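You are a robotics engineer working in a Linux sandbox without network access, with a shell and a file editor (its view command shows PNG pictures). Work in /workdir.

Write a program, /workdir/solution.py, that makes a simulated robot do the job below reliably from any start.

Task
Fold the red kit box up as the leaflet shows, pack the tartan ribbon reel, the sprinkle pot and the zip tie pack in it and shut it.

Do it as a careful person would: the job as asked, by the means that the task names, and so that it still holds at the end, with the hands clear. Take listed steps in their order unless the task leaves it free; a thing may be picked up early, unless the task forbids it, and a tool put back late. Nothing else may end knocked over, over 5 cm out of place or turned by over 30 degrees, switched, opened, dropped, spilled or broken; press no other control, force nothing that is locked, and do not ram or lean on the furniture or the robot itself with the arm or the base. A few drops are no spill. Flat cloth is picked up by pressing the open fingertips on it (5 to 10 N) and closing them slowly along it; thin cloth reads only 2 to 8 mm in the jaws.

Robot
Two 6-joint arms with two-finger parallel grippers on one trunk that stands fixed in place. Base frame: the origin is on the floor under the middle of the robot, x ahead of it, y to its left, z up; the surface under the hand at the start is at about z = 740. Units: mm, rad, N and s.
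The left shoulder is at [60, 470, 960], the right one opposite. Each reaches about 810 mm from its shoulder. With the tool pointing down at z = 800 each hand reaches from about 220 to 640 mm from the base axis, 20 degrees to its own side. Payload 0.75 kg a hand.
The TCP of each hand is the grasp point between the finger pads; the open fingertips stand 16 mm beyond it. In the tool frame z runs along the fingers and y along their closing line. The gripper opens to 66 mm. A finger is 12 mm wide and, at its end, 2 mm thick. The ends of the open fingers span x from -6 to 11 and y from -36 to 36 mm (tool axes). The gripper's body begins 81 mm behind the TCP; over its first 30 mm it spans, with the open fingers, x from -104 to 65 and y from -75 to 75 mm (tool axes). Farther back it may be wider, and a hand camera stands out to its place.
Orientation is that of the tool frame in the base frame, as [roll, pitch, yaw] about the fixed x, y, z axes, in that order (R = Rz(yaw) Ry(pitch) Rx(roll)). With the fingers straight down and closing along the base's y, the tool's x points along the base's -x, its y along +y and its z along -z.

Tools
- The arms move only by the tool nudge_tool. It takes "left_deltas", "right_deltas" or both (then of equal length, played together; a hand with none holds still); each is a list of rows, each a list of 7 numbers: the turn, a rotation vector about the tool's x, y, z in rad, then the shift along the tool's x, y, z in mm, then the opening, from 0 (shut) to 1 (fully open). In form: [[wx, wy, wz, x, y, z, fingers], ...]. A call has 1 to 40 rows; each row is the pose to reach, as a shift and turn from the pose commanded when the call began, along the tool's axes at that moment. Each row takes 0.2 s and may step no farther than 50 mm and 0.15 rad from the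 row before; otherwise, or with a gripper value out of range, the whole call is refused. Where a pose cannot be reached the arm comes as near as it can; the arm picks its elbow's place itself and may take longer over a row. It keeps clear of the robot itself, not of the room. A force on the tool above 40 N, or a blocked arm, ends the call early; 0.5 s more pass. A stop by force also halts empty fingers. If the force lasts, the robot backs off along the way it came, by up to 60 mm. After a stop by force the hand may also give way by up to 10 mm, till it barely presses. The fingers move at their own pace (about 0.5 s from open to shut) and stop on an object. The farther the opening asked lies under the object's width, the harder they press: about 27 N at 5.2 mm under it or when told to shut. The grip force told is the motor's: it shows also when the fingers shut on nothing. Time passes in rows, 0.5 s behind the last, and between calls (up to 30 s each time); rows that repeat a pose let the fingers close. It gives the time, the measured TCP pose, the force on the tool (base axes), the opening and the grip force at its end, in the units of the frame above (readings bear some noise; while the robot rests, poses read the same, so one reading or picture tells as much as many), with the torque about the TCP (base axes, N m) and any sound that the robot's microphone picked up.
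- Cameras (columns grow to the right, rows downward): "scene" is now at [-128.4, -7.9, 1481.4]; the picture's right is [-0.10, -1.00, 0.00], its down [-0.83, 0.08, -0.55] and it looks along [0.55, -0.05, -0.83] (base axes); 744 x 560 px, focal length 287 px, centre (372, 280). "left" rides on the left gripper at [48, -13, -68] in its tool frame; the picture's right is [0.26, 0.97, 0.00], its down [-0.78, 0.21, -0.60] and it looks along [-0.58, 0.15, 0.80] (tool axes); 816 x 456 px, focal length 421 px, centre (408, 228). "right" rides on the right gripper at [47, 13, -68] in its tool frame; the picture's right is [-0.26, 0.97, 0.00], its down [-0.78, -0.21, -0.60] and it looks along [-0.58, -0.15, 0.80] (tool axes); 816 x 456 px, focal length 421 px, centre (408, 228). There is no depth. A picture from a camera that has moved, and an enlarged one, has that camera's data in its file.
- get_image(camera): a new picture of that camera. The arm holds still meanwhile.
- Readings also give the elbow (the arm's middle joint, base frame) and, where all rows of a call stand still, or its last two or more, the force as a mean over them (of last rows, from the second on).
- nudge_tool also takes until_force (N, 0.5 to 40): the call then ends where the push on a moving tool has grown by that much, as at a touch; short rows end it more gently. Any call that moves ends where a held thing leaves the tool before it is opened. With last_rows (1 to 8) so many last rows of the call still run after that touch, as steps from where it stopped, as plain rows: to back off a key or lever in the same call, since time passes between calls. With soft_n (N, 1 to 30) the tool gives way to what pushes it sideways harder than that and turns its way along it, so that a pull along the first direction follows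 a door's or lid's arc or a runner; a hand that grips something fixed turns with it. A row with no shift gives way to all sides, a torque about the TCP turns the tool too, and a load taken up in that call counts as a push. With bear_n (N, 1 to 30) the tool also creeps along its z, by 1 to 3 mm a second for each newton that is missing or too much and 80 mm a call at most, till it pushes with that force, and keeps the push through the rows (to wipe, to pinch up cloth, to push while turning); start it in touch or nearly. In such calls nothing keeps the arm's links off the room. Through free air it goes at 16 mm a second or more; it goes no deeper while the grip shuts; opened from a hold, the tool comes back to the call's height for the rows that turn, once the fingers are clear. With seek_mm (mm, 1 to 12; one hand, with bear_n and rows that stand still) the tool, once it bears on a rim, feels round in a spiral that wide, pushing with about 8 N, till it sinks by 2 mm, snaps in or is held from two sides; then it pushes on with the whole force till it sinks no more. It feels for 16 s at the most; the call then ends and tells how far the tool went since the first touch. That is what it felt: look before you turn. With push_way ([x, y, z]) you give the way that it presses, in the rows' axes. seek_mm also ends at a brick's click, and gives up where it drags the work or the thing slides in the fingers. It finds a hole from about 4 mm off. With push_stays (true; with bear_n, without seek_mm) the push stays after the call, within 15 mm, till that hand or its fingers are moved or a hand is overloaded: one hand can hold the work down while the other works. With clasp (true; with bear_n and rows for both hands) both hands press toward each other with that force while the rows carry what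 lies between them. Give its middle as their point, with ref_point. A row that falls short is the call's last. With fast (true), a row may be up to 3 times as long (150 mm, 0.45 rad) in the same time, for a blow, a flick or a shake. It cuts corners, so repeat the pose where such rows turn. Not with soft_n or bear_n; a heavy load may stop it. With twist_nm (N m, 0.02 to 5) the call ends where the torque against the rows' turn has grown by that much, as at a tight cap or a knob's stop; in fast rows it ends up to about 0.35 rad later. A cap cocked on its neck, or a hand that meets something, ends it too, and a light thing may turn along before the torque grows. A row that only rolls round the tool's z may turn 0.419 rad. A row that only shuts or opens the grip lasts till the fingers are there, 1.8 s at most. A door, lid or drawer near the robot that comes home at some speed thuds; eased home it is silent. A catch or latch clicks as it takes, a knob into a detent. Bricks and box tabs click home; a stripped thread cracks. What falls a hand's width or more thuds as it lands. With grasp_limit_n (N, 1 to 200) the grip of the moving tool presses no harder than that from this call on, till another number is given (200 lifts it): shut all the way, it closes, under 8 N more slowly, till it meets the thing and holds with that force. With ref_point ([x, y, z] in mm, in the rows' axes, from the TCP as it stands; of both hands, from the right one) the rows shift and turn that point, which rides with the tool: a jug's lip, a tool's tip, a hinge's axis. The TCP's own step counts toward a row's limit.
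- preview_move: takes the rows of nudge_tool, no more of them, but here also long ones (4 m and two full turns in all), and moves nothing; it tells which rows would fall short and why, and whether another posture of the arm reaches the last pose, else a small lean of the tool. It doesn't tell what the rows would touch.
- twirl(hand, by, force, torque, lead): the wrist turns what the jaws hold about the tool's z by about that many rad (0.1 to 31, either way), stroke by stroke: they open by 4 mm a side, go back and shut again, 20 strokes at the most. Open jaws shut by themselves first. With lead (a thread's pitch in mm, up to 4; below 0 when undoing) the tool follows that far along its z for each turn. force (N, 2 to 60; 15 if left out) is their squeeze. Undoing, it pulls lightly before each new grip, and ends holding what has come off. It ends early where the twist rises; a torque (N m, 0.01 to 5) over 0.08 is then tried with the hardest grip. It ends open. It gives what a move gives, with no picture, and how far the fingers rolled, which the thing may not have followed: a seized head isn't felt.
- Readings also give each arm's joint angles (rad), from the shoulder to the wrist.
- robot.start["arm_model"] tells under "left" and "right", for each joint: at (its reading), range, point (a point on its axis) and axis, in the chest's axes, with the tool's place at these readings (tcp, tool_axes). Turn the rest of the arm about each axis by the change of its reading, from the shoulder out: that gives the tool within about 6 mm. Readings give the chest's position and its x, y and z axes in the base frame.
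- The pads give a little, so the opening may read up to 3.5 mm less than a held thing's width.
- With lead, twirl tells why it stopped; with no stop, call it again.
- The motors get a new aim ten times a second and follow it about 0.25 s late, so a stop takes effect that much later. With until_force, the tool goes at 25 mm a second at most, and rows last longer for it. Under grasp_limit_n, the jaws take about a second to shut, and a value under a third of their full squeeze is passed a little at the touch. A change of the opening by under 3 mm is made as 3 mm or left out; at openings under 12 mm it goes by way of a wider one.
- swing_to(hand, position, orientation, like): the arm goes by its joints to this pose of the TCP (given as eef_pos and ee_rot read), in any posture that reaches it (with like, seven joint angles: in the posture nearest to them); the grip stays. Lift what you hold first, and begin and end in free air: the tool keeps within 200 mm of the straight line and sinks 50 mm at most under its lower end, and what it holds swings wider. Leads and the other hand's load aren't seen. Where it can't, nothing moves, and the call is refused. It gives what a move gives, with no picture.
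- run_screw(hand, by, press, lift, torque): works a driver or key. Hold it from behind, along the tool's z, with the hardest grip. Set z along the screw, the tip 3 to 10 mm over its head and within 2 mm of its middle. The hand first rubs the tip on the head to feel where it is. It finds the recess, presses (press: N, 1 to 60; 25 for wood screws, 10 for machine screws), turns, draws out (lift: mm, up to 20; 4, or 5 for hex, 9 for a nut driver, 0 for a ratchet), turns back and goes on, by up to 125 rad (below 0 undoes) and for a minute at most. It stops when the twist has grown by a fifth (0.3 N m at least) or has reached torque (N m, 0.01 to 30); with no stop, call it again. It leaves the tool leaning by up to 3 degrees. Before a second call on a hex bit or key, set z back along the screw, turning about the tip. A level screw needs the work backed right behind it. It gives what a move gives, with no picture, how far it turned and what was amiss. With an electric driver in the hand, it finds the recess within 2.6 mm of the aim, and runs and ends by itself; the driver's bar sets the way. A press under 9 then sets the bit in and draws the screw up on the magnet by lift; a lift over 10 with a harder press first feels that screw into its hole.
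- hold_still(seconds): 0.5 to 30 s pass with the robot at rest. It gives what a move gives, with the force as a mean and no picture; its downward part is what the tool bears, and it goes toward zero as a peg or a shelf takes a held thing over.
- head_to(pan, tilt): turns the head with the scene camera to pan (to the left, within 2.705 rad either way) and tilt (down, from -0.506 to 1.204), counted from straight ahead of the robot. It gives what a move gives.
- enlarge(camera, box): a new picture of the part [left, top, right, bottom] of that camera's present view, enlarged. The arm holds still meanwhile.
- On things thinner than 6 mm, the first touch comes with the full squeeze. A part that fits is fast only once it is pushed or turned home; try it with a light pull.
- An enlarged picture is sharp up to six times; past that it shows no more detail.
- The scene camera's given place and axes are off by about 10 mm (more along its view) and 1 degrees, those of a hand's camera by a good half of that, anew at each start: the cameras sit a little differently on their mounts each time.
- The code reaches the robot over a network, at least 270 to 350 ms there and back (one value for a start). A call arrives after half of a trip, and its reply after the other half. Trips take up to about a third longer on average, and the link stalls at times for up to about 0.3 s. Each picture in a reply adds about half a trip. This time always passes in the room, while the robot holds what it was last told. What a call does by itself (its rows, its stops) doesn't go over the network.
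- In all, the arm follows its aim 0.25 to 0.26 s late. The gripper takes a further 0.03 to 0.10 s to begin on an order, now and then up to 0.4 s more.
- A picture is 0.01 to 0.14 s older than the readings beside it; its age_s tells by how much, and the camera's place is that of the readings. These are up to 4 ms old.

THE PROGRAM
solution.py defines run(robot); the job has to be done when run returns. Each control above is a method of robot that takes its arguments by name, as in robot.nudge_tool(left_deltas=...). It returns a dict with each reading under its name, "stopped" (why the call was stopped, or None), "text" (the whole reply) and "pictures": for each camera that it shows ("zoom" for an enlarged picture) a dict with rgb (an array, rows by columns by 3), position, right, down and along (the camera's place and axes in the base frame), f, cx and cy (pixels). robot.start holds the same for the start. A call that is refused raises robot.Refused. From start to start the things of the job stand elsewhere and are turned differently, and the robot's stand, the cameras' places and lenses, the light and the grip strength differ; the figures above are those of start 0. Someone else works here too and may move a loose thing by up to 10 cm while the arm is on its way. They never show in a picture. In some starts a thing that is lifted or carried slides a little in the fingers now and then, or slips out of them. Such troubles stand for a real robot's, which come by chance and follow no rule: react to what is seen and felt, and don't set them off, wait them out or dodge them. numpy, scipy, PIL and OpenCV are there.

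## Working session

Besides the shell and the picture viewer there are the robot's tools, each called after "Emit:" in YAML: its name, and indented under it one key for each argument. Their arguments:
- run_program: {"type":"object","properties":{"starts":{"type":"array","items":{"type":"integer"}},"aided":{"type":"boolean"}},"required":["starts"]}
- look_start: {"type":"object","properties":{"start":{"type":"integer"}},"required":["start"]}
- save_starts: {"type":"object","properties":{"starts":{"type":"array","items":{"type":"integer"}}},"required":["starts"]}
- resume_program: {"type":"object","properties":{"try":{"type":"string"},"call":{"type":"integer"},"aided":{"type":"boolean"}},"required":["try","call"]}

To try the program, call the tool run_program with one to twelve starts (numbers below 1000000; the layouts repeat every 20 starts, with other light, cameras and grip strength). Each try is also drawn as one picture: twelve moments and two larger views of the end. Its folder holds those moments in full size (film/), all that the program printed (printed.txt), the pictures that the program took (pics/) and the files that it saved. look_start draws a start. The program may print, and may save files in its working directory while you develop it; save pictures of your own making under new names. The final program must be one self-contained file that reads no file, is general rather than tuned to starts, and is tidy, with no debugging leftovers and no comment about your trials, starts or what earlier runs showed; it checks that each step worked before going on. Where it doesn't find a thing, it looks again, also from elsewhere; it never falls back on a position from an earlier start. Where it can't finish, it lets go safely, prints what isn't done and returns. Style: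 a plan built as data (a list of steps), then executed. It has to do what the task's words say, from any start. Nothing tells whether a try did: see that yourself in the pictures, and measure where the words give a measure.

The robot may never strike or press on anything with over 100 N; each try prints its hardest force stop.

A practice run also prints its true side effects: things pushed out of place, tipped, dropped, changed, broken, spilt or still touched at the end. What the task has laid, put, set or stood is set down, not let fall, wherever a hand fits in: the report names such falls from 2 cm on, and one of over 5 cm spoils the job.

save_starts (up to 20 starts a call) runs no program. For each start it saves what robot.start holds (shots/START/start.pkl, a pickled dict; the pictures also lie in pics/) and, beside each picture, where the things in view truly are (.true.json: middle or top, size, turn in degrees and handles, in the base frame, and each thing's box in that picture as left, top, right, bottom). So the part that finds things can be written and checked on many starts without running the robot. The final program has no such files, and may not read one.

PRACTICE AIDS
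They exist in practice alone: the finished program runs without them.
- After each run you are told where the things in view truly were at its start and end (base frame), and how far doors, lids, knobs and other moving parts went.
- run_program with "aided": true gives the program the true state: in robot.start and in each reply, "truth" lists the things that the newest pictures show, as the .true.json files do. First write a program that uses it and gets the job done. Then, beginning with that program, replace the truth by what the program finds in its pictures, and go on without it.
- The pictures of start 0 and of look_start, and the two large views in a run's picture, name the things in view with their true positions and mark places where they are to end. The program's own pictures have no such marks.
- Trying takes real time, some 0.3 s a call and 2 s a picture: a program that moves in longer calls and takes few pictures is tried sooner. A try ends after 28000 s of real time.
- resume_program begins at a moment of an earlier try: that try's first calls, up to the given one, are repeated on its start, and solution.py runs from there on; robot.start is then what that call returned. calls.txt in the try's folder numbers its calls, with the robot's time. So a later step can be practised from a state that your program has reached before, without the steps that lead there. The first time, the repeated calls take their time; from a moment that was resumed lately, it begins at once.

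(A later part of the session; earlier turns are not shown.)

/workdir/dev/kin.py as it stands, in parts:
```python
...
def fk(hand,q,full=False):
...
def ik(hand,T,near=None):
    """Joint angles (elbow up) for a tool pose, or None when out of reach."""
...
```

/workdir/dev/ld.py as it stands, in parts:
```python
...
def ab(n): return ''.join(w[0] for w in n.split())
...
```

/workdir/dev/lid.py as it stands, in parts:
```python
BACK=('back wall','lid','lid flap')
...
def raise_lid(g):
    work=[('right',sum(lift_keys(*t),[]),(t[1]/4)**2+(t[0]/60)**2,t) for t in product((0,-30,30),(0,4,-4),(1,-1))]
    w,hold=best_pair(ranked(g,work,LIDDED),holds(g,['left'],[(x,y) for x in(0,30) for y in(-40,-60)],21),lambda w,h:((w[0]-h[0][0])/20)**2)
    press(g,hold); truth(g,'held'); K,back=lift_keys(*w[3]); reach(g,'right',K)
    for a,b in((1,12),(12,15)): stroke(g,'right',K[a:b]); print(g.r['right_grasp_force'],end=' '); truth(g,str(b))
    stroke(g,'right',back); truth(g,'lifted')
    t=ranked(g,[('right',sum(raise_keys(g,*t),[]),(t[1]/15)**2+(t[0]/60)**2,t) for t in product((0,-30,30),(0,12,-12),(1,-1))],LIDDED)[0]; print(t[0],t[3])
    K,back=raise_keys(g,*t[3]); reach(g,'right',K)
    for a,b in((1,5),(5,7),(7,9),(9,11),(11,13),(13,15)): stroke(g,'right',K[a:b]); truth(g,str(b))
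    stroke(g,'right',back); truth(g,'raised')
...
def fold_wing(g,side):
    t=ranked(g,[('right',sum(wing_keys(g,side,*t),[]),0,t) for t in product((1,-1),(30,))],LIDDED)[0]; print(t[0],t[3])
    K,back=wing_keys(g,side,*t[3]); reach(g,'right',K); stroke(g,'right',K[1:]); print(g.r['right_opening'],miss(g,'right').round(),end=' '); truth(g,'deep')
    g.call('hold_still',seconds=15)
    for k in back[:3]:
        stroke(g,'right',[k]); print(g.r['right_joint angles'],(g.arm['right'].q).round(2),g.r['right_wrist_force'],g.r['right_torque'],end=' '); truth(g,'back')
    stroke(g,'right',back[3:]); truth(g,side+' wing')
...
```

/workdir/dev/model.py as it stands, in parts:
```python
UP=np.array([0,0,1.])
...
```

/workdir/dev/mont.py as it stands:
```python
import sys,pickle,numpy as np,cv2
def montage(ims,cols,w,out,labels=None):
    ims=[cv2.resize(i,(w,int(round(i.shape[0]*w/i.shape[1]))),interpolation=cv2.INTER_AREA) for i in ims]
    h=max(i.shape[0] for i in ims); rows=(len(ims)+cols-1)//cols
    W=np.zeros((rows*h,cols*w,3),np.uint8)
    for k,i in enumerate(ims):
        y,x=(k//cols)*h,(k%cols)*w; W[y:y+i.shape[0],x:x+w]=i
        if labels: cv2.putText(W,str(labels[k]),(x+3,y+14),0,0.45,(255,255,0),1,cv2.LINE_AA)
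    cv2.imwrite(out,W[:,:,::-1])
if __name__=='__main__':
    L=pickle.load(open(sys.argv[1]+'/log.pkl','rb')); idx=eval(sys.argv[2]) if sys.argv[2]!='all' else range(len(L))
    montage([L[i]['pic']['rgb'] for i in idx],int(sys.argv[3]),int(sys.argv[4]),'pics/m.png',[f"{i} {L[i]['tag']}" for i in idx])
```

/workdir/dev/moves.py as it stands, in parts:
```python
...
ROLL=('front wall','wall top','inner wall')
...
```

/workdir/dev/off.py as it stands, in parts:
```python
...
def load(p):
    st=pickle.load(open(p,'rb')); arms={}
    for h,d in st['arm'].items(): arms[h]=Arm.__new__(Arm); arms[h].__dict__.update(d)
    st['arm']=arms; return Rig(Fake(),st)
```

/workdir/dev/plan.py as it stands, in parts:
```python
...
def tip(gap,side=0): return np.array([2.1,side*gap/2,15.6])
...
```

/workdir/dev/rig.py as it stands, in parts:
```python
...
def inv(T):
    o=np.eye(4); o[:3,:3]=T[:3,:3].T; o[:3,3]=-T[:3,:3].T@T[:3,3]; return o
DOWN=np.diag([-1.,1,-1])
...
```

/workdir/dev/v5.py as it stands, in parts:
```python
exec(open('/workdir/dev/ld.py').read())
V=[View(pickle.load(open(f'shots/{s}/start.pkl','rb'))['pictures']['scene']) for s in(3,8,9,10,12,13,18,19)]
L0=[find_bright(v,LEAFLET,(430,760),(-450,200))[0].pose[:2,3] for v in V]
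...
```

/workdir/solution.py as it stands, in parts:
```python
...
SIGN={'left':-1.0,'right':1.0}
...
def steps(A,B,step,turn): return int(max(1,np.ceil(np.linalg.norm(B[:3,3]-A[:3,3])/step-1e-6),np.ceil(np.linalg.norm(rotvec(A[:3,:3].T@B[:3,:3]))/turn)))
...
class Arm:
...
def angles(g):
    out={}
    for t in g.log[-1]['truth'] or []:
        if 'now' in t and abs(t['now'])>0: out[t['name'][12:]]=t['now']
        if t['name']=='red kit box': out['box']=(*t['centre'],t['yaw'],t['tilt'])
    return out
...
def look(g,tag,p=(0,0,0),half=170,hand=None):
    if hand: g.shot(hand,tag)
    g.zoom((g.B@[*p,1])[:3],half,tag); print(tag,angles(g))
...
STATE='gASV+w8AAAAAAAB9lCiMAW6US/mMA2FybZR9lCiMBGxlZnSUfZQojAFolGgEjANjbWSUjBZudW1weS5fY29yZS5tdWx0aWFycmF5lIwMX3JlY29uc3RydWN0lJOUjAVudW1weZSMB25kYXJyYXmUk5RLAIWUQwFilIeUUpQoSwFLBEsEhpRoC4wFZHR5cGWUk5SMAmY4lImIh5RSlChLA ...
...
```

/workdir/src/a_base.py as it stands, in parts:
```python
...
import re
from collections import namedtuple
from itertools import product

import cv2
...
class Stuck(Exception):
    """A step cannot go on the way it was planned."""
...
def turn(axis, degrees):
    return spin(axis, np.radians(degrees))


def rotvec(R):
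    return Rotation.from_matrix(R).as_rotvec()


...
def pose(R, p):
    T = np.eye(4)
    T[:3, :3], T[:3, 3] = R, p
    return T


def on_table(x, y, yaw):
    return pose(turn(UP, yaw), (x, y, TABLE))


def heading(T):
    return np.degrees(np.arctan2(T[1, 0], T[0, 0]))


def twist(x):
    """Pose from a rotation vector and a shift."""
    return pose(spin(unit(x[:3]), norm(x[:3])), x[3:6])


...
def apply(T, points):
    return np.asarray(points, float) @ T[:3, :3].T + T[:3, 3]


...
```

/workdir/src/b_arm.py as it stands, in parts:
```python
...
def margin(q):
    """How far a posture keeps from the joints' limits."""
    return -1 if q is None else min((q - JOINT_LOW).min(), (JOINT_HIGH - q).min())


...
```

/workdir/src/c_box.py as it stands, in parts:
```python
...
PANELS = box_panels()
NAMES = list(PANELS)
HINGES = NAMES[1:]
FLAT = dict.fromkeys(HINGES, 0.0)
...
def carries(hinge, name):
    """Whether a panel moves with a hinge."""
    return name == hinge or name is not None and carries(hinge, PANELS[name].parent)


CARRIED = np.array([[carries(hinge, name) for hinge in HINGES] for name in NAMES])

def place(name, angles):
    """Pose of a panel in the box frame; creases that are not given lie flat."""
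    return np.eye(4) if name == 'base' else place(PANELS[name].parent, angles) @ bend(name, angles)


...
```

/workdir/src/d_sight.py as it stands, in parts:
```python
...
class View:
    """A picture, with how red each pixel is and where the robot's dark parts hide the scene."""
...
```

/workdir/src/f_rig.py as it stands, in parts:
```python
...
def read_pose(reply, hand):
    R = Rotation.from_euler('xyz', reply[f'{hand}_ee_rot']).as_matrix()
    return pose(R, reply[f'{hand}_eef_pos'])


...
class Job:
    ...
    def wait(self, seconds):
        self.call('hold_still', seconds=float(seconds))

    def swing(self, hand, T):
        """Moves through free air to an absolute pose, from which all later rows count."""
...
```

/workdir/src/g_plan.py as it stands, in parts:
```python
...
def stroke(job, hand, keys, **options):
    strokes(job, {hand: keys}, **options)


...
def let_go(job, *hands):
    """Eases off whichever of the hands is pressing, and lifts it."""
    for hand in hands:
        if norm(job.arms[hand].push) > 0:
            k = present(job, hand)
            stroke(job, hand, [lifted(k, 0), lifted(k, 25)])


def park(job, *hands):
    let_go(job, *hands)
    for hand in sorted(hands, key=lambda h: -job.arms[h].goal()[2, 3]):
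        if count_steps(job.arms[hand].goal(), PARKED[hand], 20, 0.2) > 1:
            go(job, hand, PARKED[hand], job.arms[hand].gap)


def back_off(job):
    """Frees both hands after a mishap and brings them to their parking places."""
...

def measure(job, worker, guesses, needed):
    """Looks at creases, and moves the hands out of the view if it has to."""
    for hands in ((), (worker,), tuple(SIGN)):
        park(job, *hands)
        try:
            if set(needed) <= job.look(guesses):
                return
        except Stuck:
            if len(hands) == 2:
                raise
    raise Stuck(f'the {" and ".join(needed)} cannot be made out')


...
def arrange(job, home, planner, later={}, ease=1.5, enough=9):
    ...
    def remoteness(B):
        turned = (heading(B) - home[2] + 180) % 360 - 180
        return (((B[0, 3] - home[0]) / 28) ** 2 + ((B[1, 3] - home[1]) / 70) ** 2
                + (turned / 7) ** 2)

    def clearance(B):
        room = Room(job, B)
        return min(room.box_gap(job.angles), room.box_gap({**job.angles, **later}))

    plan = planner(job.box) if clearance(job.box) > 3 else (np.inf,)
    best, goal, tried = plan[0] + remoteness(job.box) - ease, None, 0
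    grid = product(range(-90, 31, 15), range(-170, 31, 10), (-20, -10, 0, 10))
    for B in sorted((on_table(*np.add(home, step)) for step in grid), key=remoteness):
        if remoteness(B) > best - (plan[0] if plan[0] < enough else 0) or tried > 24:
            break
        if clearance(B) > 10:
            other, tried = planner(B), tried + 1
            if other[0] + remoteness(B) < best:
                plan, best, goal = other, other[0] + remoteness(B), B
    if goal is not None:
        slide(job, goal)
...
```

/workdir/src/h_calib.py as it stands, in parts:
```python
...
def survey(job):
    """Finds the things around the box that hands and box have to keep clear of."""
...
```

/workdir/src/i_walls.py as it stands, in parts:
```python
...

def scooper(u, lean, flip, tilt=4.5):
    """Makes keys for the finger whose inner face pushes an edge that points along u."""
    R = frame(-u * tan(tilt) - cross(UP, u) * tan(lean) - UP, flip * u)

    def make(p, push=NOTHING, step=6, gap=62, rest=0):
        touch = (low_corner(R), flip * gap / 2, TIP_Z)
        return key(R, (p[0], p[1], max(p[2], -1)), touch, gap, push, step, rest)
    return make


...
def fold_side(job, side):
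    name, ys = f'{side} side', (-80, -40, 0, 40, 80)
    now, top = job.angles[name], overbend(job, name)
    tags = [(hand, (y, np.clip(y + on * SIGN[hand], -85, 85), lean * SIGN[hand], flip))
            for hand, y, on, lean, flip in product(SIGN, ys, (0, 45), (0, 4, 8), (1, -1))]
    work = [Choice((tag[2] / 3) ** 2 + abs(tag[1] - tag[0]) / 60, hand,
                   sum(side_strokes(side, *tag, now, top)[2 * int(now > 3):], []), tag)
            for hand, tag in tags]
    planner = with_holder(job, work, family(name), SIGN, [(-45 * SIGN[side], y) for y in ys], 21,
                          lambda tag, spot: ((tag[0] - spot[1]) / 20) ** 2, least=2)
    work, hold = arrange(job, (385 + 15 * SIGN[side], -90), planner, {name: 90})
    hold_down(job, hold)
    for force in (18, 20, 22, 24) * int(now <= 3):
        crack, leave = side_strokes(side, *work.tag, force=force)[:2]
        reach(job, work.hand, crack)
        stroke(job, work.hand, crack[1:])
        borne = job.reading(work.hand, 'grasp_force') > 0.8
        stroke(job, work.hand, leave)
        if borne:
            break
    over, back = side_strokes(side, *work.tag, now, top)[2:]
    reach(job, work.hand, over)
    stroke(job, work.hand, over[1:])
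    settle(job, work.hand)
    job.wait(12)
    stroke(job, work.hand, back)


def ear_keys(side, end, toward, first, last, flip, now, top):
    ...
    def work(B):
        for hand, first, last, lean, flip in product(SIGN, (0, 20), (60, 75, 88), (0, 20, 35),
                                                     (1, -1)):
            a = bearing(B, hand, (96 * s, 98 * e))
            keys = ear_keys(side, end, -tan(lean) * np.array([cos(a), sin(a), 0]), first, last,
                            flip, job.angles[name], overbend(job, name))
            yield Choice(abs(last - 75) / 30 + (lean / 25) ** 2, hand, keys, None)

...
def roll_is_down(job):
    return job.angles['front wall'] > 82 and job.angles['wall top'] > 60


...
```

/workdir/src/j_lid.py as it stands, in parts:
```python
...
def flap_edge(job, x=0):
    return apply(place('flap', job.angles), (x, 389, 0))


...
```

```bash
cd /workdir; python3 - <<'EOF'
import re
def sub(f,a,b,n=1):
    s=open(f).read(); assert a in s,(f,a); open(f,'w').write(s.replace(a,b) if n==0 else s.replace(a,b,n))
sub('src/a_base.py','from collections import namedtuple\n','from collections import namedtuple\nfrom functools import partial\n')
sub('src/c_box.py','''CARRIED = np''','''def family(hinge):
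    return [name for name in NAMES if carries(hinge, name)]


CARRIED = np''')
sub('src/i_walls.py','''def scooper(''','''OVERBEND = {'side': (156, 168), 'ear': (147, 156), 'wing': (160, 170), 'flap': (105, 125)}


def overbend(job, name):
    """How far to bend a crease so that it springs back to its angle; farther with each try."""
    first, most = OVERBEND[name.split()[-1]]
    return min(first + 5 * job.attempt, most)


def scooper(''')
sub('src/i_walls.py','''    job.wait(12)
    stroke(job, work.hand, back)
''','''    job.wait(12)
    stroke(job, work.hand, back)
    job.angles.update(zip(family(name), (90, -30, -30)))
''')
sub('src/g_plan.py','''def measure(job, worker, guesses, needed):
    """Looks at creases, and moves the hands out of the view if it has to."""
    for hands in ((), (worker,), tuple(SIGN)):
        park(job, *hands)
        try:
            if set(needed) <= job.look(guesses):
                return
        except Stuck:
            if len(hands) == 2:
                raise
    raise Stuck(f'the {" and ".join(needed)} cannot be made out')
''','''def measure(job, guesses):
    """Looks at creases, and takes the hands out of the view until the first can be seen."""
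    idle = [hand for hand in SIGN if not job.arms[hand].push.any()]
    for hands in ((), idle[:1], idle, SIGN):
        park(job, *hands)
        try:
            if job.look(guesses) >= set(list(guesses)[:1]):
                return
        except Stuck:
            pass
    raise Stuck('the box cannot be made out')
''')
sub('src/g_plan.py','''    grid = product(range(-90, 31, 15), range(-170, 31, 10), (-20, -10, 0, 10))
    for B in sorted((on_table(*np.add(home, step)) for step in grid), key=remoteness):''','''    grid = product(range(-90, 31, 15), range(-170, 31, 10), (160, 170, 180, 190))
    for B in sorted((on_table(home[0] + x, home[1] + y, yaw) for x, y, yaw in grid), key=remoteness):''')
sub('src/g_plan.py','turned = (heading(B) - home[2] + 180) % 360 - 180','turned = heading(B) % 360 - 180')
EOF
cat > src/k_items.py <<'EOF'
def locate_items(job):
    if 'tray' in job.things:
        job.things['items'] = Block(job.things['tray'].pose, (-118, -56, -12), (118, 56, 19))
EOF
cat > src/z_run.py <<'EOF'
# ---------------------------------------------------------------------------- the plan
# A step says what it is to do, how, the range in which to look for each crease afterwards,
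# and how to tell that it is done.

Step = namedtuple('Step', 'text act creases done')
TRIES = 5


def folding(name, act, low, high, least, others={}):
    return Step(f'fold the {name}', act, {name: (low, high), **others},
                lambda job: job.angles[name] >= least)


def make_plan(job):
    """The steps in the leaflet's order; first comes the side for which the blank lies better."""
    sides = ('right', 'left') if job.box[0, 3] > 385 else ('left', 'right')
    front = {'front wall': (0, 96), 'wall top': (0, 96), 'inner wall': (0, 112)}
    return [
        *(folding(f'{side} side', partial(fold_side, side=side), 0, 112, 88,
                  dict.fromkeys(family(f'{side} side')[1:], (-70, 10))) for side in sides),
        *(folding(f'{side} {end} ear', partial(fold_ear, side=side, end=end), -60, 110, 78,
                  {f'{side} side': (70, 104)}) for side in sides[::-1] for end in ('back', 'front')),
        Step('raise the front wall', raise_front, {'front wall': (0, 45), 'wall top': (0, 24)},
             front_is_up),
        Step('roll the inner wall down', tuck_front, front, roll_is_down),
        Step('click the tabs home', click_front, front,
             lambda job: job.clicks > 1 and roll_is_down(job)),
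        Step('lift the lid off the table', lift_lid, {'lid': (0, 12), 'back wall': (0, 12)},
             lambda job: flap_edge(job)[2] > 8),
        Step('raise the back wall', raise_back, {'back wall': (0, 50), 'lid': (0, 40)},
             lambda job: job.angles['back wall'] + job.angles['lid'] > 35),
        *(folding(f'{side} wing', partial(fold_wing, side=side), 0, 110, 87.5,
                  {'lid': (5, 35), 'flap': (-25, 10)}) for side in ('right', 'left')),
        folding('flap', fold_flap, -25, 85, 40, {'lid': (5, 35)}),
        Step('shut the lid', shut_lid, {'lid': (20, 98), 'back wall': (25, 95)},
             lambda job: job.angles['lid'] > 85 and job.angles['back wall'] > 84)]


PREPARATION = [Step('find the blank', calibrate, {}, lambda job: job.calibrated)]


def attempt(job, step):
    """Makes one try at a step and looks at what came of it; says whether that could be seen."""
    try:
        try:
            step.act(job)
        except Moved:
            let_go(job, *SIGN)
        except Stuck as trouble:
            print(f'Trying to {step.text}: {trouble}.')
            back_off(job)
        if job.calibrated:
            measure(job, step.creases)
        return True
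    except Stuck as trouble:
        print(f'After trying to {step.text}: {trouble}.')
        return False


def execute(job, steps):
    """Carries the steps out in their order; gives those that are left undone."""
    for k, step in enumerate(steps):
        seen, job.attempt = True, 0
        while not (seen and step.done(job)):
            if job.attempt == TRIES:
                return steps[k:]
            seen = attempt(job, step)
            job.attempt += 1
    return []


def run(robot):
    job = Job(robot)
    undone = execute(job, PREPARATION) or execute(job, make_plan(job))
    if undone:
        try:
            back_off(job)
        except Stuck as trouble:
            print(f'Parking the hands: {trouble}.')
        print('Not done: ' + '; '.join(step.text for step in undone)
              + ('.' if job.calibrated else '; and so all of the job.'))
EOF
cat > dev/harness.py <<'EOF'

# ---- dev harness
import pickle as _pk, base64 as _b64, time as _time, traceback as _tb
np.set_printoptions(suppress=True,linewidth=200,precision=1)
_L=open('log.txt','w'); _SH=[]; _N=[0]; _TR={'A':dict(FLAT),'B':None,'raw':None}
def LOG(*a): print(*a,file=_L,flush=True)
def _tname(n): return n[12:].replace('lid flap','flap').replace('lid wing','wing')
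def _ab(n): return ''.join(w[0] for w in n.split())
def _short(t): return '('+','.join(_short(v) for v in t)+')' if isinstance(t,(tuple,list,np.ndarray)) else str(t) if isinstance(t,str) or t is None else '%g'%round(float(t),1)
def _xyh(B): return '%.0f %.0f %.1f'%(B[0,3],B[1,3],heading(B)%360)
def _truth(truth,B):
    A=_TR['A']; T={_tname(t['name']):t for t in truth if t['name'].startswith('red kit box')}
    for n,t in T.items():
        if 'now' in t: A[n]=t['now']
    ns=[n for n in T if n in FLAT and 'wing' not in n and 'ear' not in n]
    P=np.array([apply(place(n,A),PANELS[n].hinge) for n in ns]+[[0,0,1.5]]*('' in T)); Q=np.array([T[n]['pivot'] for n in ns]+([T['']['centre']] if '' in T else []))
    if len(P)>1 and B is not None: _TR['B']=on_table(*least_squares(lambda x:(apply(on_table(*x),P)-Q)[:,:2].ravel(),[*B[:2,3],heading(B)]).x)
    _TR['raw']=truth
_call=Job.call
def _c(self,name,**kw):
    try: r=_call(self,name,**kw)
    except Stuck as e: LOG('   REFUSED',e); _N[0]+=1; raise
    _N[0]+=1
    if r.get('truth'): _truth(r['truth'],self.box)
    if 'pictures' in r and r['pictures']:
        p=list(r['pictures'].values())[0]
        _SH.append(dict(n=_N[0],cam=kw.get('camera'),zoom=name=='enlarge',png=cv2.imencode('.png',p['rgb'])[1].tobytes(),pic={k:v for k,v in p.items() if k!='rgb'},truth=r.get('truth'),box=self.box,angles=dict(self.angles),mount=self.scene_mount,
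            reply={k:v for k,v in self.reply.items() if k not in('pictures','text','truth')},arms={h:dict(a.__dict__) for h,a in self.arms.items()}))
    elif 't' in r:
        extra=[l for l in r['text'].split('\n') if not l.startswith(('t:','left_','right_','chest','head','stops so')) and 'joints allow' not in l]
        if extra: LOG('   #',_N[0],extra)
    return r
Job.call=_c
_look=Job.look
def _lk(self,guesses={},*a,**k):
    t=_time.process_time()
    try: seen=_look(self,guesses,*a,**k)
    except Stuck as e: LOG('  look',_N[0],'FAILED',e); _SH[-1]['guesses']=guesses; raise
    _SH[-1]['guesses']=guesses; B=_TR['B']; A=_TR['A']
    s=' '.join('%s%s%.0f'%(_ab(n),'=' if n in seen else '?',self.angles[n])+('/%.0f'%A[n] if B is not None else '') for n in HINGES if n in guesses or B is not None and abs(A[n]-self.angles[n])>5)
    LOG('  look',_N[0],_xyh(self.box),'' if B is None else 'err %.1f %.1f %.1f'%(*(self.box-B)[:2,3],(heading(self.box)-heading(B)+180)%360-180),s)
    return seen
Job.look=_lk
_arr=arrange
def arrange(job,*a,**k):
    t=_time.process_time(); r=_arr(job,*a,**k)
    LOG('  plan',_N[0],*['%s %.1f %s'%(c.hand[0],c.cost,_short(c.tag)) for c in r],'cpu %.1f'%(_time.process_time()-t)); return r
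_slide=slide
def slide(job,goal): LOG('  slide',_N[0],_xyh(job.box),'->',_xyh(goal)); return _slide(job,goal)
def _plain(v):
    if isinstance(v,Block): return ('Block',*v)
    if isinstance(v,dict): return {k:_plain(x) for k,x in v.items()}
    return v
def _fancy(v):
    if isinstance(v,tuple) and len(v)==4 and isinstance(v[0],str): return Block(*v[1:])
    if isinstance(v,dict): return {k:_fancy(x) for k,x in v.items()}
    return v
def _mark(job,text):
    st={k:_plain(v) for k,v in job.__dict__.items() if k not in('robot','reply','scene','arms')}
    st.update(arms={h:dict(a.__dict__) for h,a in job.arms.items()},scene={k:v for k,v in job.scene.__dict__.items() if k in('f','centre','camera','size')},N=_N[0],text=text,TA=dict(_TR['A']),order=_ORDER[0],reply={k:v for k,v in job.reply.items() if k not in('pictures','truth')})
    _pk.dump(st,open('state_%d.pkl'%_N[0],'wb'))
_ORDER=[None]
def _restore(robot):
    st=_pk.loads(_b64.b64decode(STATE)); job=Job.__new__(Job); _N[0]=st.pop('N'); text=st.pop('text'); _TR['A']=st.pop('TA'); _ORDER[0]=st.pop('order'); arms=st.pop('arms'); sc=st.pop('scene')
    job.__dict__.update({k:_fancy(v) for k,v in st.items()}); job.robot=robot; job.arms={}
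    if 't' in robot.start: job.reply=robot.start
    for h,d in arms.items(): job.arms[h]=Arm.__new__(Arm); job.arms[h].__dict__.update(d)
    job.scene=View.__new__(View); job.scene.__dict__.update(sc); return job,text
_att=attempt
class _Enough(Exception): pass
def attempt(job,step):
    if STOP and STOP in step.text: _mark(job,step.text); LOG('STOP',_N[0]); raise _Enough()
    LOG(step.text.upper(),'try',job.attempt,'call',_N[0],'t %.0f'%job.reply['t']); _mark(job,step.text)
    return _att(job,step)
_print=print
def print(*a,**k):
    if 'file' not in k: _print('  !!',_N[0],*a,file=_L,flush=True)
    _print(*a,**k)
def run(robot):
    job=None
    try:
        if STATE: job,text=_restore(robot)
        else: job,text=Job(robot),None
        undone=execute(job,PREPARATION)
        if not undone:
            if _ORDER[0] is None: _ORDER[0]=job.box
            B,job.box=job.box,_ORDER[0]; steps=make_plan(job); job.box=B; names=[s.text for s in steps]
            if 'EXTRA' in globals(): EXTRA(job)
            undone=execute(job,steps[names.index(text) if text in names else 0:])
        if undone: print('NOT DONE',undone[0].text); back_off(job)
    except _Enough: pass
    except Exception: print(_tb.format_exc()[-900:])
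    finally:
        LOG('END',_N[0],'t %.0f cpu %.0f'%(job.reply['t'],_time.process_time())); _pk.dump(_SH,open('shots.pkl','wb'))
EOF
cat > mk.sh <<'EOF'
#!/bin/bash
# mk.sh final | mk.sh dev [STOP text] [state.pkl] [extra.py]
cd /workdir
python3 - "$@" <<'PY'
import sys,glob,base64
a=sys.argv[1:]+['']*4
s='\n\n'.join(open(f).read().rstrip('\n')+'\n' for f in sorted(glob.glob('src/[a-z]_*.py')))
if a[0]=='dev':
    s+="\nSTOP=%r\nSTATE=%r\n"%(a[1],base64.b64encode(open(a[2],'rb').read()).decode() if a[2] else '')+open('dev/harness.py').read()+(open(a[3]).read() if a[3] else '')
open('solution.py','w').write(s)
PY
python3 -c "import solution" && wc -l solution.py
EOF
./mk.sh dev "left side"
```

```text
1911 solution.py
```

```bash
cd /workdir; cat > dev/dry2.py <<'EOF'
import sys
exec(open('/workdir/dev/ld.py').read()); exec(open('src/z_run.py').read())
class Fake:
    class Refused(Exception): pass
    def __init__(s,start): s.start=start; s.cmd={h:read_pose(start,h) for h in SIGN}; s.t=0; s.calls=0; s.rows=0
    def reply(s):
        r={'t':s.t,'text':'','stopped':None}; s.calls+=1
        for h,T in s.cmd.items():
            q=ik(h,T); r.update({h+'_eef_pos':T[:3,3],h+'_ee_rot':Rotation.from_matrix(T[:3,:3]).as_euler('xyz'),h+'_joint angles':np.insert(q,2,0),h+'_grasp_force':2,h+'_opening':GAP[0]})
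        return r
    def nudge_tool(s,**k):
        for h in SIGN:
            if h+'_deltas' in k:
                R=np.array(k[h+'_deltas']); s.cmd[h]=s.cmd[h]@twist(R[-1,:6]); n=len(R)
        s.t+=n*.2+1; return s.reply()
    def hold_still(s,seconds): s.t+=seconds; return s.reply()
    def swing_to(s,hand,position,orientation,like): s.cmd[hand]=pose(Rotation.from_euler('xyz',orientation).as_matrix(),position); return s.reply()
GAP=[20]
CUR=[None]
EXP={'side':91,'ear':85,'wing':90}
def look(self,guesses={}):
    t=CUR[0]; A=self.angles; self.robot.looks=getattr(self.robot,'looks',0)+1
    if guesses:
        n=list(guesses)[0]
        if 'raise the front' in t: A.update(zip(ROLL,(30,9,1)))
        elif 'roll the' in t or 'click' in t: self.clicks+=2*('click' in t)
        elif 'lift the lid' in t: A['lid']=5
        elif 'raise the back' in t: A.update(zip(BACK,(31,20,0)))
        elif n=='flap': A[n]=54
        elif 'shut' in t: pass
        else: A[n]=EXP[n.split()[-1]]
    return set(NAMES)
Job.look=look
def settle(*a,**k): pass
def shortfall(*a): return np.zeros(3)
xyh=lambda B:'%.0f,%.0f,%.0f'%(B[0,3],B[1,3],heading(B)%360)
OUT=[]
_arr=arrange
def arrange(job,*a,**k):
    t=time.process_time(); r=_arr(job,*a,**k); OUT.append('%s%.0f'%(r[0].hand[0],sum(c.cost for c in r))+('[%.0fs]'%(time.process_time()-t) if time.process_time()-t>5 else '')); return r
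_sl=slide
def slide(job,goal): OUT.append('->'+xyh(goal)); _sl(job,goal)
_att=attempt
def attempt(job,step):
    CUR[0]=step.text; OUT.append(' '+ab(step.text.replace('fold the ','').replace('the ',''))+':')
    if job.attempt>1: raise KeyError
    return _att(job,step)
def truth_items(job,start_no):
    T=json.load(open(glob.glob(f'shots/{start_no}/**/*scene*.true.json',recursive=True)[0])); T=T if isinstance(T,list) else T.get('things',T)
    return {t['name']:t for t in T}
if __name__=='__main__':
  for s in map(int,sys.argv[1:]):
    st=pickle.load(open(f'shots/{s}/start.pkl','rb')); robot=Fake(st); job=Job(robot); d=truth_items(job,s); b=d['red kit box']
    job.box=on_table(*b['centre'][:2],b['yaw']); job.calibrated=True; job.overview=lambda:job.scene; survey(job)
    for h in SIGN: job.swing(h,PARKED[h])
    OUT.clear(); t=time.process_time()
    try: u=execute(job,make_plan(job))
    except KeyError: u='FAIL'
    print(s,xyh(on_table(*b['centre'][:2],b['yaw'])),''.join(OUT),'| t %.0f calls %d looks %d cpu %.0f'%(robot.t,robot.calls,robot.looks,time.process_time()-t),u or '',flush=True)
EOF
time python3 dev/dry2.py 14 2>&1 | tail -20
```

```text
Trying to fold the left wing: there is no free way for the right hand.
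14 374,-83,180  ls:r3 rs:->400,-110,180r5[5s] rbe:r1 rfe:l1 lbe:r4 lfe:l8 rfw:->360,-90,180l1 riwd:l3 cth:l0 llot:r1 rbw:r3 rw:r1 lw:r2 f:r1 sl:r2 | t 640 calls 154 looks 48 cpu 11 
real	0m13.096s
user	0m12.486s
sys	0m0.259s
```

```bash
cd /workdir; ./mk.sh dev " side"
```

```text
1911 solution.py
```

Emit:
run_program:
  starts: [14,19]
  aided: true

```text
start 14: the program ran to its end; ended at 130 s after 59 calls; force stops 0; side effects: none; picture: runs/064_start14/film.png
truly, at the start (base frame, mm): red kit box middle [374.0, -83.0, 741.0], turned -180.0 degrees; tartan ribbon reel middle [309.0, 228.0, 756.0], turned -92.0 degrees; red kit box inside top [374.0, -85.0, 743.0], turned -180.0 degrees; sprinkle pot middle [394.0, 225.0, 757.0], turned -92.0 degrees; zip tie pack middle [479.0, 222.0, 754.0], turned -92.0 degrees; towel middle [480.0, 433.0, 761.0], its own corners [[614.0, 447.0, 742.0], [541.0, 495.0, 741.0], [345.0, 369.0, 763.0], [471.0, 448.0, 783.0]], 21% lying open; trims tray middle [399.0, 225.0, 746.0], turned -92.0 degrees; red kit box front wall middle [373.0, 44.0, 741.0], turned to -0.0 degrees (shut 90.0, open 0.0); red kit box right side middle [252.0, -84.0, 741.0], turned to 0.0 degrees (shut 90.0, open 0.0); red kit box wall top middle [373.0, 73.0, 741.0], turned to -0.0 degrees (shut 90.0, open 0.0); red kit box right front ear middle [251.0, 44.0, 741.0], turned to -0.0 degrees (shut 90.0, open 0.0); red kit box left side middle [496.0, -83.0, 741.0], turned to 0.0 degrees (shut 90.0, open 0.0); red kit box inner wall middle [373.0, 101.0, 741.0], turned to 0.0 degrees (shut 90.0, open 0.0); red kit box back wall middle [375.0, -211.0, 741.0], turned to -0.0 degrees (shut 90.0, open 0.0); red kit box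 left front ear middle [495.0, 45.0, 741.0], turned to -0.0 degrees (shut 90.0, open 0.0); red kit box right back ear middle [253.0, -211.0, 741.0], turned to 0.0 degrees (shut 90.0, open 0.0)
truly, at the end (base frame, mm): red kit box middle [374.0, -83.0, 741.0], turned -180.0 degrees; tartan ribbon reel middle [309.0, 228.0, 756.0], turned -92.0 degrees; red kit box inside top [374.0, -85.0, 743.0], turned -180.0 degrees; sprinkle pot middle [394.0, 225.0, 757.0], turned -92.0 degrees; zip tie pack middle [479.0, 222.0, 754.0], turned -92.0 degrees; towel middle [480.0, 433.0, 761.0], its own corners [[614.0, 447.0, 742.0], [541.0, 495.0, 741.0], [345.0, 369.0, 763.0], [471.0, 448.0, 783.0]], 21% lying open; red kit box lid flap middle [376.0, -450.0, 741.0], turned to 0.0 degrees (shut 90.0, open 0.0); red t-shirt middle [524.0, -703.0, 772.0], its own corners (two of the hem, then the upper outer ends) [[520.0, -624.0, 741.0], [528.0, -696.0, 741.0], [426.0, -752.0, 741.0], [601.0, -648.0, 741.0]], the middle of its top edge [501.0, -787.0, 745.0], 21% lying open; red kit box lid middle [375.0, -333.0, 741.0], turned to 0.0 degrees (shut 90.0, open 0.0); red kit box right lid wing middle [263.0, -337.0, 741.0], turned to 0.0 degrees (shut 90.0, open 0.0); trims tray middle [399.0, 225.0, 746.0], turned -92.0 degrees; red kit box left lid wing middle [488.0, -335.0, 741.0], turned to 0.0 degrees (shut 90.0, open 0.0); red kit box back wall middle [375.0, -211.0, 741.0], turned to -0.0 degrees (shut 90.0, open 0.0); red kit box right back ear middle [253.0, -211.0, 741.0], turned to 0.0 degrees (shut 90.0, open 0.0)
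truly, parts that move: red kit box front wall turns from 90 (shut) to 0 (open) degrees: -0 at the start, -0 to -0 on the way, -0 at the end; red kit box right side turns from 90 (shut) to 0 (open) degrees: 0 at the start, 0 to 0 on the way, 0 at the end; red kit box wall top turns from 90 (shut) to 0 (open) degrees: -0 at the start, -0 to -0 on the way, -0 at the end; red kit box right front ear turns from 90 (shut) to 0 (open) degrees: -0 at the start, -0 to -0 on the way, -0 at the end; red kit box left side turns from 90 (shut) to 0 (open) degrees: 0 at the start, 0 to 0 on the way, 0 at the end; red kit box inner wall turns from 90 (shut) to 0 (open) degrees: 0 at the start, 0 to 0 on the way, 0 at the end; red kit box back wall turns from 90 (shut) to 0 (open) degrees: -0 at the start, -0 to -0 on the way, -0 at the end; red kit box left front ear turns from 90 (shut) to 0 (open) degrees: -0 at the start, -0 to -0 on the way, -0 at the end

start 19: the program ran to its end; ended at 121 s after 58 calls; force stops 0; side effects: none; picture: runs/064_start19/film.png
truly, at the start (base frame, mm): red kit box middle [439.0, -287.0, 741.0], turned 179.0 degrees; tartan ribbon reel middle [375.0, 73.0, 756.0], turned -87.0 degrees; red kit box inside top [439.0, -289.0, 743.0], turned 179.0 degrees; sprinkle pot middle [460.0, 77.0, 757.0], turned -87.0 degrees; zip tie pack middle [544.0, 81.0, 754.0], turned -87.0 degrees; red kit box back wall middle [436.0, -414.0, 741.0], turned to -0.0 degrees (shut 90.0, open 0.0); red kit box left back ear middle [558.0, -417.0, 741.0], turned to 0.0 degrees (shut 90.0, open 0.0); red kit box lid middle [432.0, -536.0, 741.0], turned to 0.0 degrees (shut 90.0, open 0.0); red kit box right back ear middle [314.0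, -411.0, 741.0], turned to 0.0 degrees (shut 90.0, open 0.0); red kit box left side middle [561.0, -290.0, 741.0], turned to 0.0 degrees (shut 90.0, open 0.0); red kit box left lid wing middle [545.0, -543.0, 741.0], turned to 0.0 degrees (shut 90.0, open 0.0); red kit box right side middle [317.0, -284.0, 741.0], turned to 0.0 degrees (shut 90.0, open 0.0); trims tray middle [465.0, 77.0, 746.0], turned -87.0 degrees; leaflet middle [707.0, -277.0, 873.0], turned -90.0 degrees; red kit box right lid wing middle [320.0, -537.0, 741.0], turned to 0.0 degrees (shut 90.0, open 0.0); red kit box right front ear middle [320.0, -156.0, 741.0], turned to -0.0 degrees (shut 90.0, open 0.0)
truly, at the end (base frame, mm): red kit box middle [439.0, -287.0, 741.0], turned 179.0 degrees; tartan ribbon reel middle [375.0, 73.0, 756.0], turned -87.0 degrees; red kit box inside top [439.0, -289.0, 743.0], turned 179.0 degrees; sprinkle pot middle [460.0, 77.0, 757.0], turned -87.0 degrees; zip tie pack middle [544.0, 81.0, 754.0], turned -87.0 degrees; red kit box right lid wing middle [320.0, -537.0, 741.0], turned to 0.0 degrees (shut 90.0, open 0.0); red kit box lid middle [432.0, -536.0, 741.0], turned to 0.0 degrees (shut 90.0, open 0.0); red kit box right back ear middle [314.0, -411.0, 741.0], turned to 0.0 degrees (shut 90.0, open 0.0); red kit box lid flap middle [429.0, -654.0, 741.0], turned to 0.0 degrees (shut 90.0, open 0.0); red kit box back wall middle [436.0, -414.0, 741.0], turned to -0.0 degrees (shut 90.0, open 0.0); red kit box left lid wing middle [545.0, -543.0, 741.0], turned to 0.0 degrees (shut 90.0, open 0.0); towel middle [530.0, 283.0, 761.0], its own corners [[664.0, 297.0, 742.0], [591.0, 345.0, 741.0], [395.0, 219.0, 763.0], [521.0, 298.0, 783.0]],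 21% lying open; red kit box left back ear middle [558.0, -417.0, 741.0], turned to 0.0 degrees (shut 90.0, open 0.0); red kit box right side middle [317.0, -284.0, 741.0], turned to 0.0 degrees (shut 90.0, open 0.0); red kit box left side middle [561.0, -290.0, 741.0], turned to 0.0 degrees (shut 90.0, open 0.0)
truly, parts that move: red kit box back wall turns from 90 (shut) to 0 (open) degrees: -0 at the start, -0 to -0 on the way, -0 at the end; red kit box left back ear turns from 90 (shut) to 0 (open) degrees: 0 at the start, 0 to 0 on the way, 0 at the end; red kit box lid turns from 90 (shut) to 0 (open) degrees: 0 at the start, 0 to 0 on the way, 0 at the end; red kit box right back ear turns from 90 (shut) to 0 (open) degrees: 0 at the start, 0 to 0 on the way, 0 at the end; red kit box left side turns from 90 (shut) to 0 (open) degrees: 0 at the start, 0 to 0 on the way, 0 at the end; red kit box left lid wing turns from 90 (shut) to 0 (open) degrees: 0 at the start, 0 to 0 on the way, 0 at the end; red kit box right side turns from 90 (shut) to 0 (open) degrees: 0 at the start, 0 to 0 on the way, 0 at the end; red kit box right lid wing turns from 90 (shut) to 0 (open) degrees: 0 at the start, 0 to 0 on the way, 0 at the end
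```

```bash
cd /workdir; cat runs/064_start14/log.txt runs/064_start19/log.txt; ls runs/064_start14 runs/064_start14/pics | head -60
```

```text
FIND THE BLANK try 0 call 0 t 0
  look 57 372 -83 180.1 err -2.1 0.3 -0.2 
  look 59 372 -83 180.1 err -2.1 0.3 -0.2 
STOP 59
END 59 t 127 cpu 10
FIND THE BLANK try 0 call 0 t 0
  look 56 439 -286 178.8 err -0.0 1.4 0.3 
  look 58 439 -286 178.8 err -0.0 1.5 0.3 
STOP 58
END 58 t 118 cpu 13
runs/064_start14:
calls.txt
film
film.png
log.txt
pics
printed.txt
shots.pkl
solution.py
state_0.pkl
state_59.pkl

runs/064_start14/pics:
000_left.json
000_left.png
000_right.json
000_right.png
000_scene.json
000_scene.png
003_scene.json
003_scene.png
004_zoom.json
004_zoom.png
005_scene.json
005_scene.png
009_right.json
009_right.png
013_right.json
013_right.png
017_right.json
017_right.png
021_right.json
021_right.png
025_right.json
025_right.png
029_right.json
029_right.png
033_right.json
033_right.png
037_right.json
037_right.png
044_left.json
044_left.png
048_left.json
048_left.png
052_left.json
052_left.png
056_left.json
056_left.png
060_left.json
060_left.png
064_left.json
064_left.png
067_left.json
067_left.png
071_left.json
071_left.png
074_zoom.json
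074_zoom.png
075_scene.json
```

```bash
cd /workdir; ls runs/058*/ runs/011*/ | head -30; cat > dev/c1.py <<'EOF'
exec(open('/workdir/dev/ld.py').read())
old=pickle.load(open(glob.glob('runs/058*/state_front.pkl')[0],'rb')); new=pickle.load(open(sys.argv[1],'rb'))
Bt=on_table(374.3,-83.3,180.3)
for h in SIGN:
    o=old['arm'][h]; n=new['arms'][h]
    print(h,'offs old',np.degrees(o['offs']),'new',np.degrees(n['offsets'])); print('  tool',o['tool'][:3,3],n['tool'][:3,3],'mount diff',(inv(o['mount'])@n['mount'])[:3,3],np.degrees(rotvec((inv(o['mount'])@n['mount'])[:3,:3])))
    for p in ((250,-80),(500,-80),(370,100),(370,-300),(370,-450)):
        for yaw in (0,90):
            q=ik(h,pose(turn(UP,yaw)@DOWN,(*p,760)))
            if q is None or margin(q)<0: continue
            a=apply(fk(h,q+o['offs'])@o['tool'],tip()); b=apply(fk(h,q+n['offsets'])@n['tool'],tip()); print('  ',p,yaw,'abs',b-a,'rel',apply(inv(new['box']),b)-apply(inv(Bt),a))
EOF
python3 dev/c1.py runs/064_start14/state_59.pkl; cat dev/cal.py; python3 - <<'EOF'
import pickle
s=pickle.load(open('/workdir/runs/064_start14/shots.pkl','rb'))
for t in s[-2]['truth']:
    if 'kit' in t['name']: print({k:v for k,v in t.items() if k in('name','centre','pivot','yaw')})
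EOF
```

```text
runs/011_start14/:
calls.txt
film
film.png
log.pkl
pics
printed.txt
solution.py
state_cal.pkl

runs/058_start14/:
calls.txt
film
film.png
log.pkl
pics
printed.txt
solution.py
state_front.pkl
left offs old [ 0.72 -0.12  0.06 -1.32 -0.3   1.12] new [ 0.55  0.48 -0.28 -1.07 -0.24  0.91]
  tool [-0.5   0.24  2.17] [ 2.3   0.12 -2.35] mount diff [ 0.08  0.02 -0.02] [ 0.   -0.04  0.01]
   (250, -80) 0 abs [-2.33  0.73  0.07] rel [0.08 0.11 0.07]
   (250, -80) 90 abs [ 0.63 -1.87  0.09] rel [-2.89  2.71  0.09]
   (370, 100) 0 abs [-2.4   0.31  0.83] rel [0.67 0.17 0.83]
   (370, 100) 90 abs [ 0.55 -2.3   0.83] rel [-2.29  2.79  0.83]
right offs old [-0.37 -0.11  0.41  1.13 -0.29 -0.7 ] new [-0.56  0.05  0.39  1.4  -0.23 -1.03]
  tool [ 0.67 -1.54 -0.06] [ 2.32 -0.6  -0.24] mount diff [ 0.02  0.02 -0.05] [-0.01 -0.01  0.  ]
   (250, -80) 0 abs [-1.22  0.13 -0.89] rel [-1.04  0.71 -0.89]
   (250, -80) 90 abs [-0.64 -2.51 -0.93] rel [-1.61  3.34 -0.93]
   (500, -80) 0 abs [-1.47 -0.21 -1.27] rel [-0.78  0.33 -1.27]
   (500, -80) 90 abs [-0.87 -2.84 -1.35] rel [-1.38  2.94 -1.35]
   (370, -300) 0 abs [-1.86  0.2  -0.7 ] rel [-1.03  0.29 -0.7 ]
   (370, -300) 90 abs [-1.3  -2.44 -0.75] rel [-1.59  2.92 -0.75]
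   (370, -450) 0 abs [-2.19  0.46 -0.6 ] rel [-1.13  0.03 -0.6 ]
   (370, -450) 90 abs [-1.63 -2.18 -0.65] rel [-1.69  2.67 -0.65]
PARK={'left':pose(DOWN,[330,480,1000]),'right':pose(DOWN,[330,-560,1000])}
def boxpose(x): return pose(rz(x[2]),[x[0],x[1],740])
def solve_mount(a,pics):
    x=np.zeros(6); sg=np.r_[[.012]*3,[4]*3]
    for reach in(30,14,6,3):
        FM=[finger_match(p,a.mount0@twist(x),FINGER,gap,reach) for p,gap in pics]
        o=least_squares(lambda x:np.concatenate([finger_res(p,a.mount0@twist(x),FINGER,gap,m) for (p,gap),m in zip(pics,FM)]+[x/sg]),x,x_scale=sg,loss='cauchy',f_scale=reach/4); x=o.x
    a.mount=a.mount0@twist(x); print(a.h,'mount',np.degrees(x[:3]).round(2),x[3:].round(1),len(o.fun),o.fun.std().round(2))
def solve_cal(g,views,x0):
    P,N=flat_samples(2.0); sg=np.r_[15,15,.03,np.tile(np.r_[[.02]*6,.005,.005,.001,2,2,1],2)]
    def f(x):
        I=inv(boxpose(x)); Y={'left':x[3:15],'right':x[15:]}
        return np.concatenate([((proj(p,I@fk(h,q+Y[h][:6])@twist(Y[h][6:])@g.arm[h].mount,P[i])-m)*n).sum(1)*np.sqrt(12/len(i)) for h,p,q,(i,m,n) in views]+[(x-x0)/sg*0.7])
    o=least_squares(f,x0,x_scale=sg); x=o.x; g.B=boxpose(x)
    for h,y in(('left',x[3:15]),('right',x[15:])): g.arm[h].offs=y[:6]; g.arm[h].tool=twist(y[6:])
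    return x,np.sqrt(np.mean(o.fun**2)*len(o.fun)/12/len(views))
def pick_views(g,h,count):
    rng=np.random.default_rng(0); a=g.arm[h]; P,N=flat_samples(8.0); P=P@g.B[:3,:3].T+g.B[:3,3]; C=[]; K=dict(f=421,cx=408,cy=228)
    while len(C)<60:
        R=orient(rng.uniform(-150,150),rng.uniform(0,35),rng.uniform(0,360)); p=(g.B@[rng.uniform(-130,130),rng.uniform(-200,200),rng.uniform(70,170),1])[:3]; T=pose(R,p); q=ik(h,T)
        if margin(q)<0.3 or q[2]<0.6 or q[4]<0.5 or p[0]<270 or (T@[0,0,-200,1])[0]<230 or margin(ik(h,raised(T,max(880,p[2]))))<0.2: continue
        uv=proj(K,T@a.mount,P); vis=(uv[:,0]>0)&(uv[:,0]<816)&(uv[:,1]>0)&(uv[:,1]<np.where(np.abs(uv[:,0]-408)<130,456,110))&((P-(T@a.mount)[:3,3])@(T@a.mount)[:3,2]>50)
        if vis.sum()>55: C.append((T,q))
    info=np.eye(6)*1e-3; out=[]
    for k in range(count):
        Js=[jac(h,q)*np.array([1,1,1,.1,.1,.1])[:,None] for T,q in C]
        i=int(np.argmax([np.linalg.slogdet(info+J.T@J)[1] for J in Js])); info+=Js[i].T@Js[i]; out.append(C.pop(i))
    return [T for T,q in sorted(out,key=lambda c:c[1][5])]
def calibrate(g,b0):
    x0=np.r_[b0,np.zeros(24)]; g.B=boxpose(x0); views=[]
    for h in SIGN: g.swing(h,PARK[h])
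    flat=g.zoom((g.B@[0,90,0,1])[:3],360,'flat')
    for h in('right','left'):
        a=g.arm[h]; pics=[]
        for k,T in enumerate(pick_views(g,h,8)):
            travel(g,h,T,880,grip=[1,.6][k%2],hold=3); p=g.shot(h,'cal'); pics.append((p,g.r[h+'_opening']))
            if k in(1,7): solve_mount(a,pics)
            q=ik(h,cam_pose(p)@inv(a.mount0),q6(g.r,h)); o=fit_cam(p,inv(g.B)@fk(h,q+a.offs)@a.tool@a.mount)
            if o is None or o[2]>0.6: print('bad view'); continue
            views.append((h,p,q,o[1])); x,rms=solve_cal(g,views,x0)
        print(h,len(views),round(rms,2))
        travel(g,h,PARK[h],900)
    print('box',x[:2].round(1),np.degrees(x[2]).round(2),[(np.degrees(y[:9]).round(2),y[9:].round(1)) for y in(x[3:15],x[15:])])
    o=fit_cam(flat,inv(g.B)@cam_pose(flat),prior=(0.02,10)); g.scene=g.B@o[0]
{'name': 'red kit box', 'centre': [374.0, -83.0, 741.0], 'yaw': -180.0}
{'name': 'red kit box inside', 'yaw': -180.0}
{'name': 'red kit box lid flap', 'centre': [376.0, -450.0, 741.0], 'pivot': [376.0, -429.0, 741.0]}
{'name': 'red kit box lid', 'centre': [375.0, -333.0, 741.0], 'pivot': [375.0, -236.0, 741.0]}
{'name': 'red kit box right lid wing', 'centre': [263.0, -337.0, 741.0], 'pivot': [283.0, -333.0, 741.0]}
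{'name': 'red kit box left lid wing', 'centre': [488.0, -335.0, 741.0], 'pivot': [467.0, -332.0, 741.0]}
{'name': 'red kit box back wall', 'centre': [375.0, -211.0, 741.0], 'pivot': [375.0, -185.0, 741.0]}
{'name': 'red kit box right back ear', 'centre': [253.0, -211.0, 741.0], 'pivot': [252.0, -182.0, 741.0]}
```

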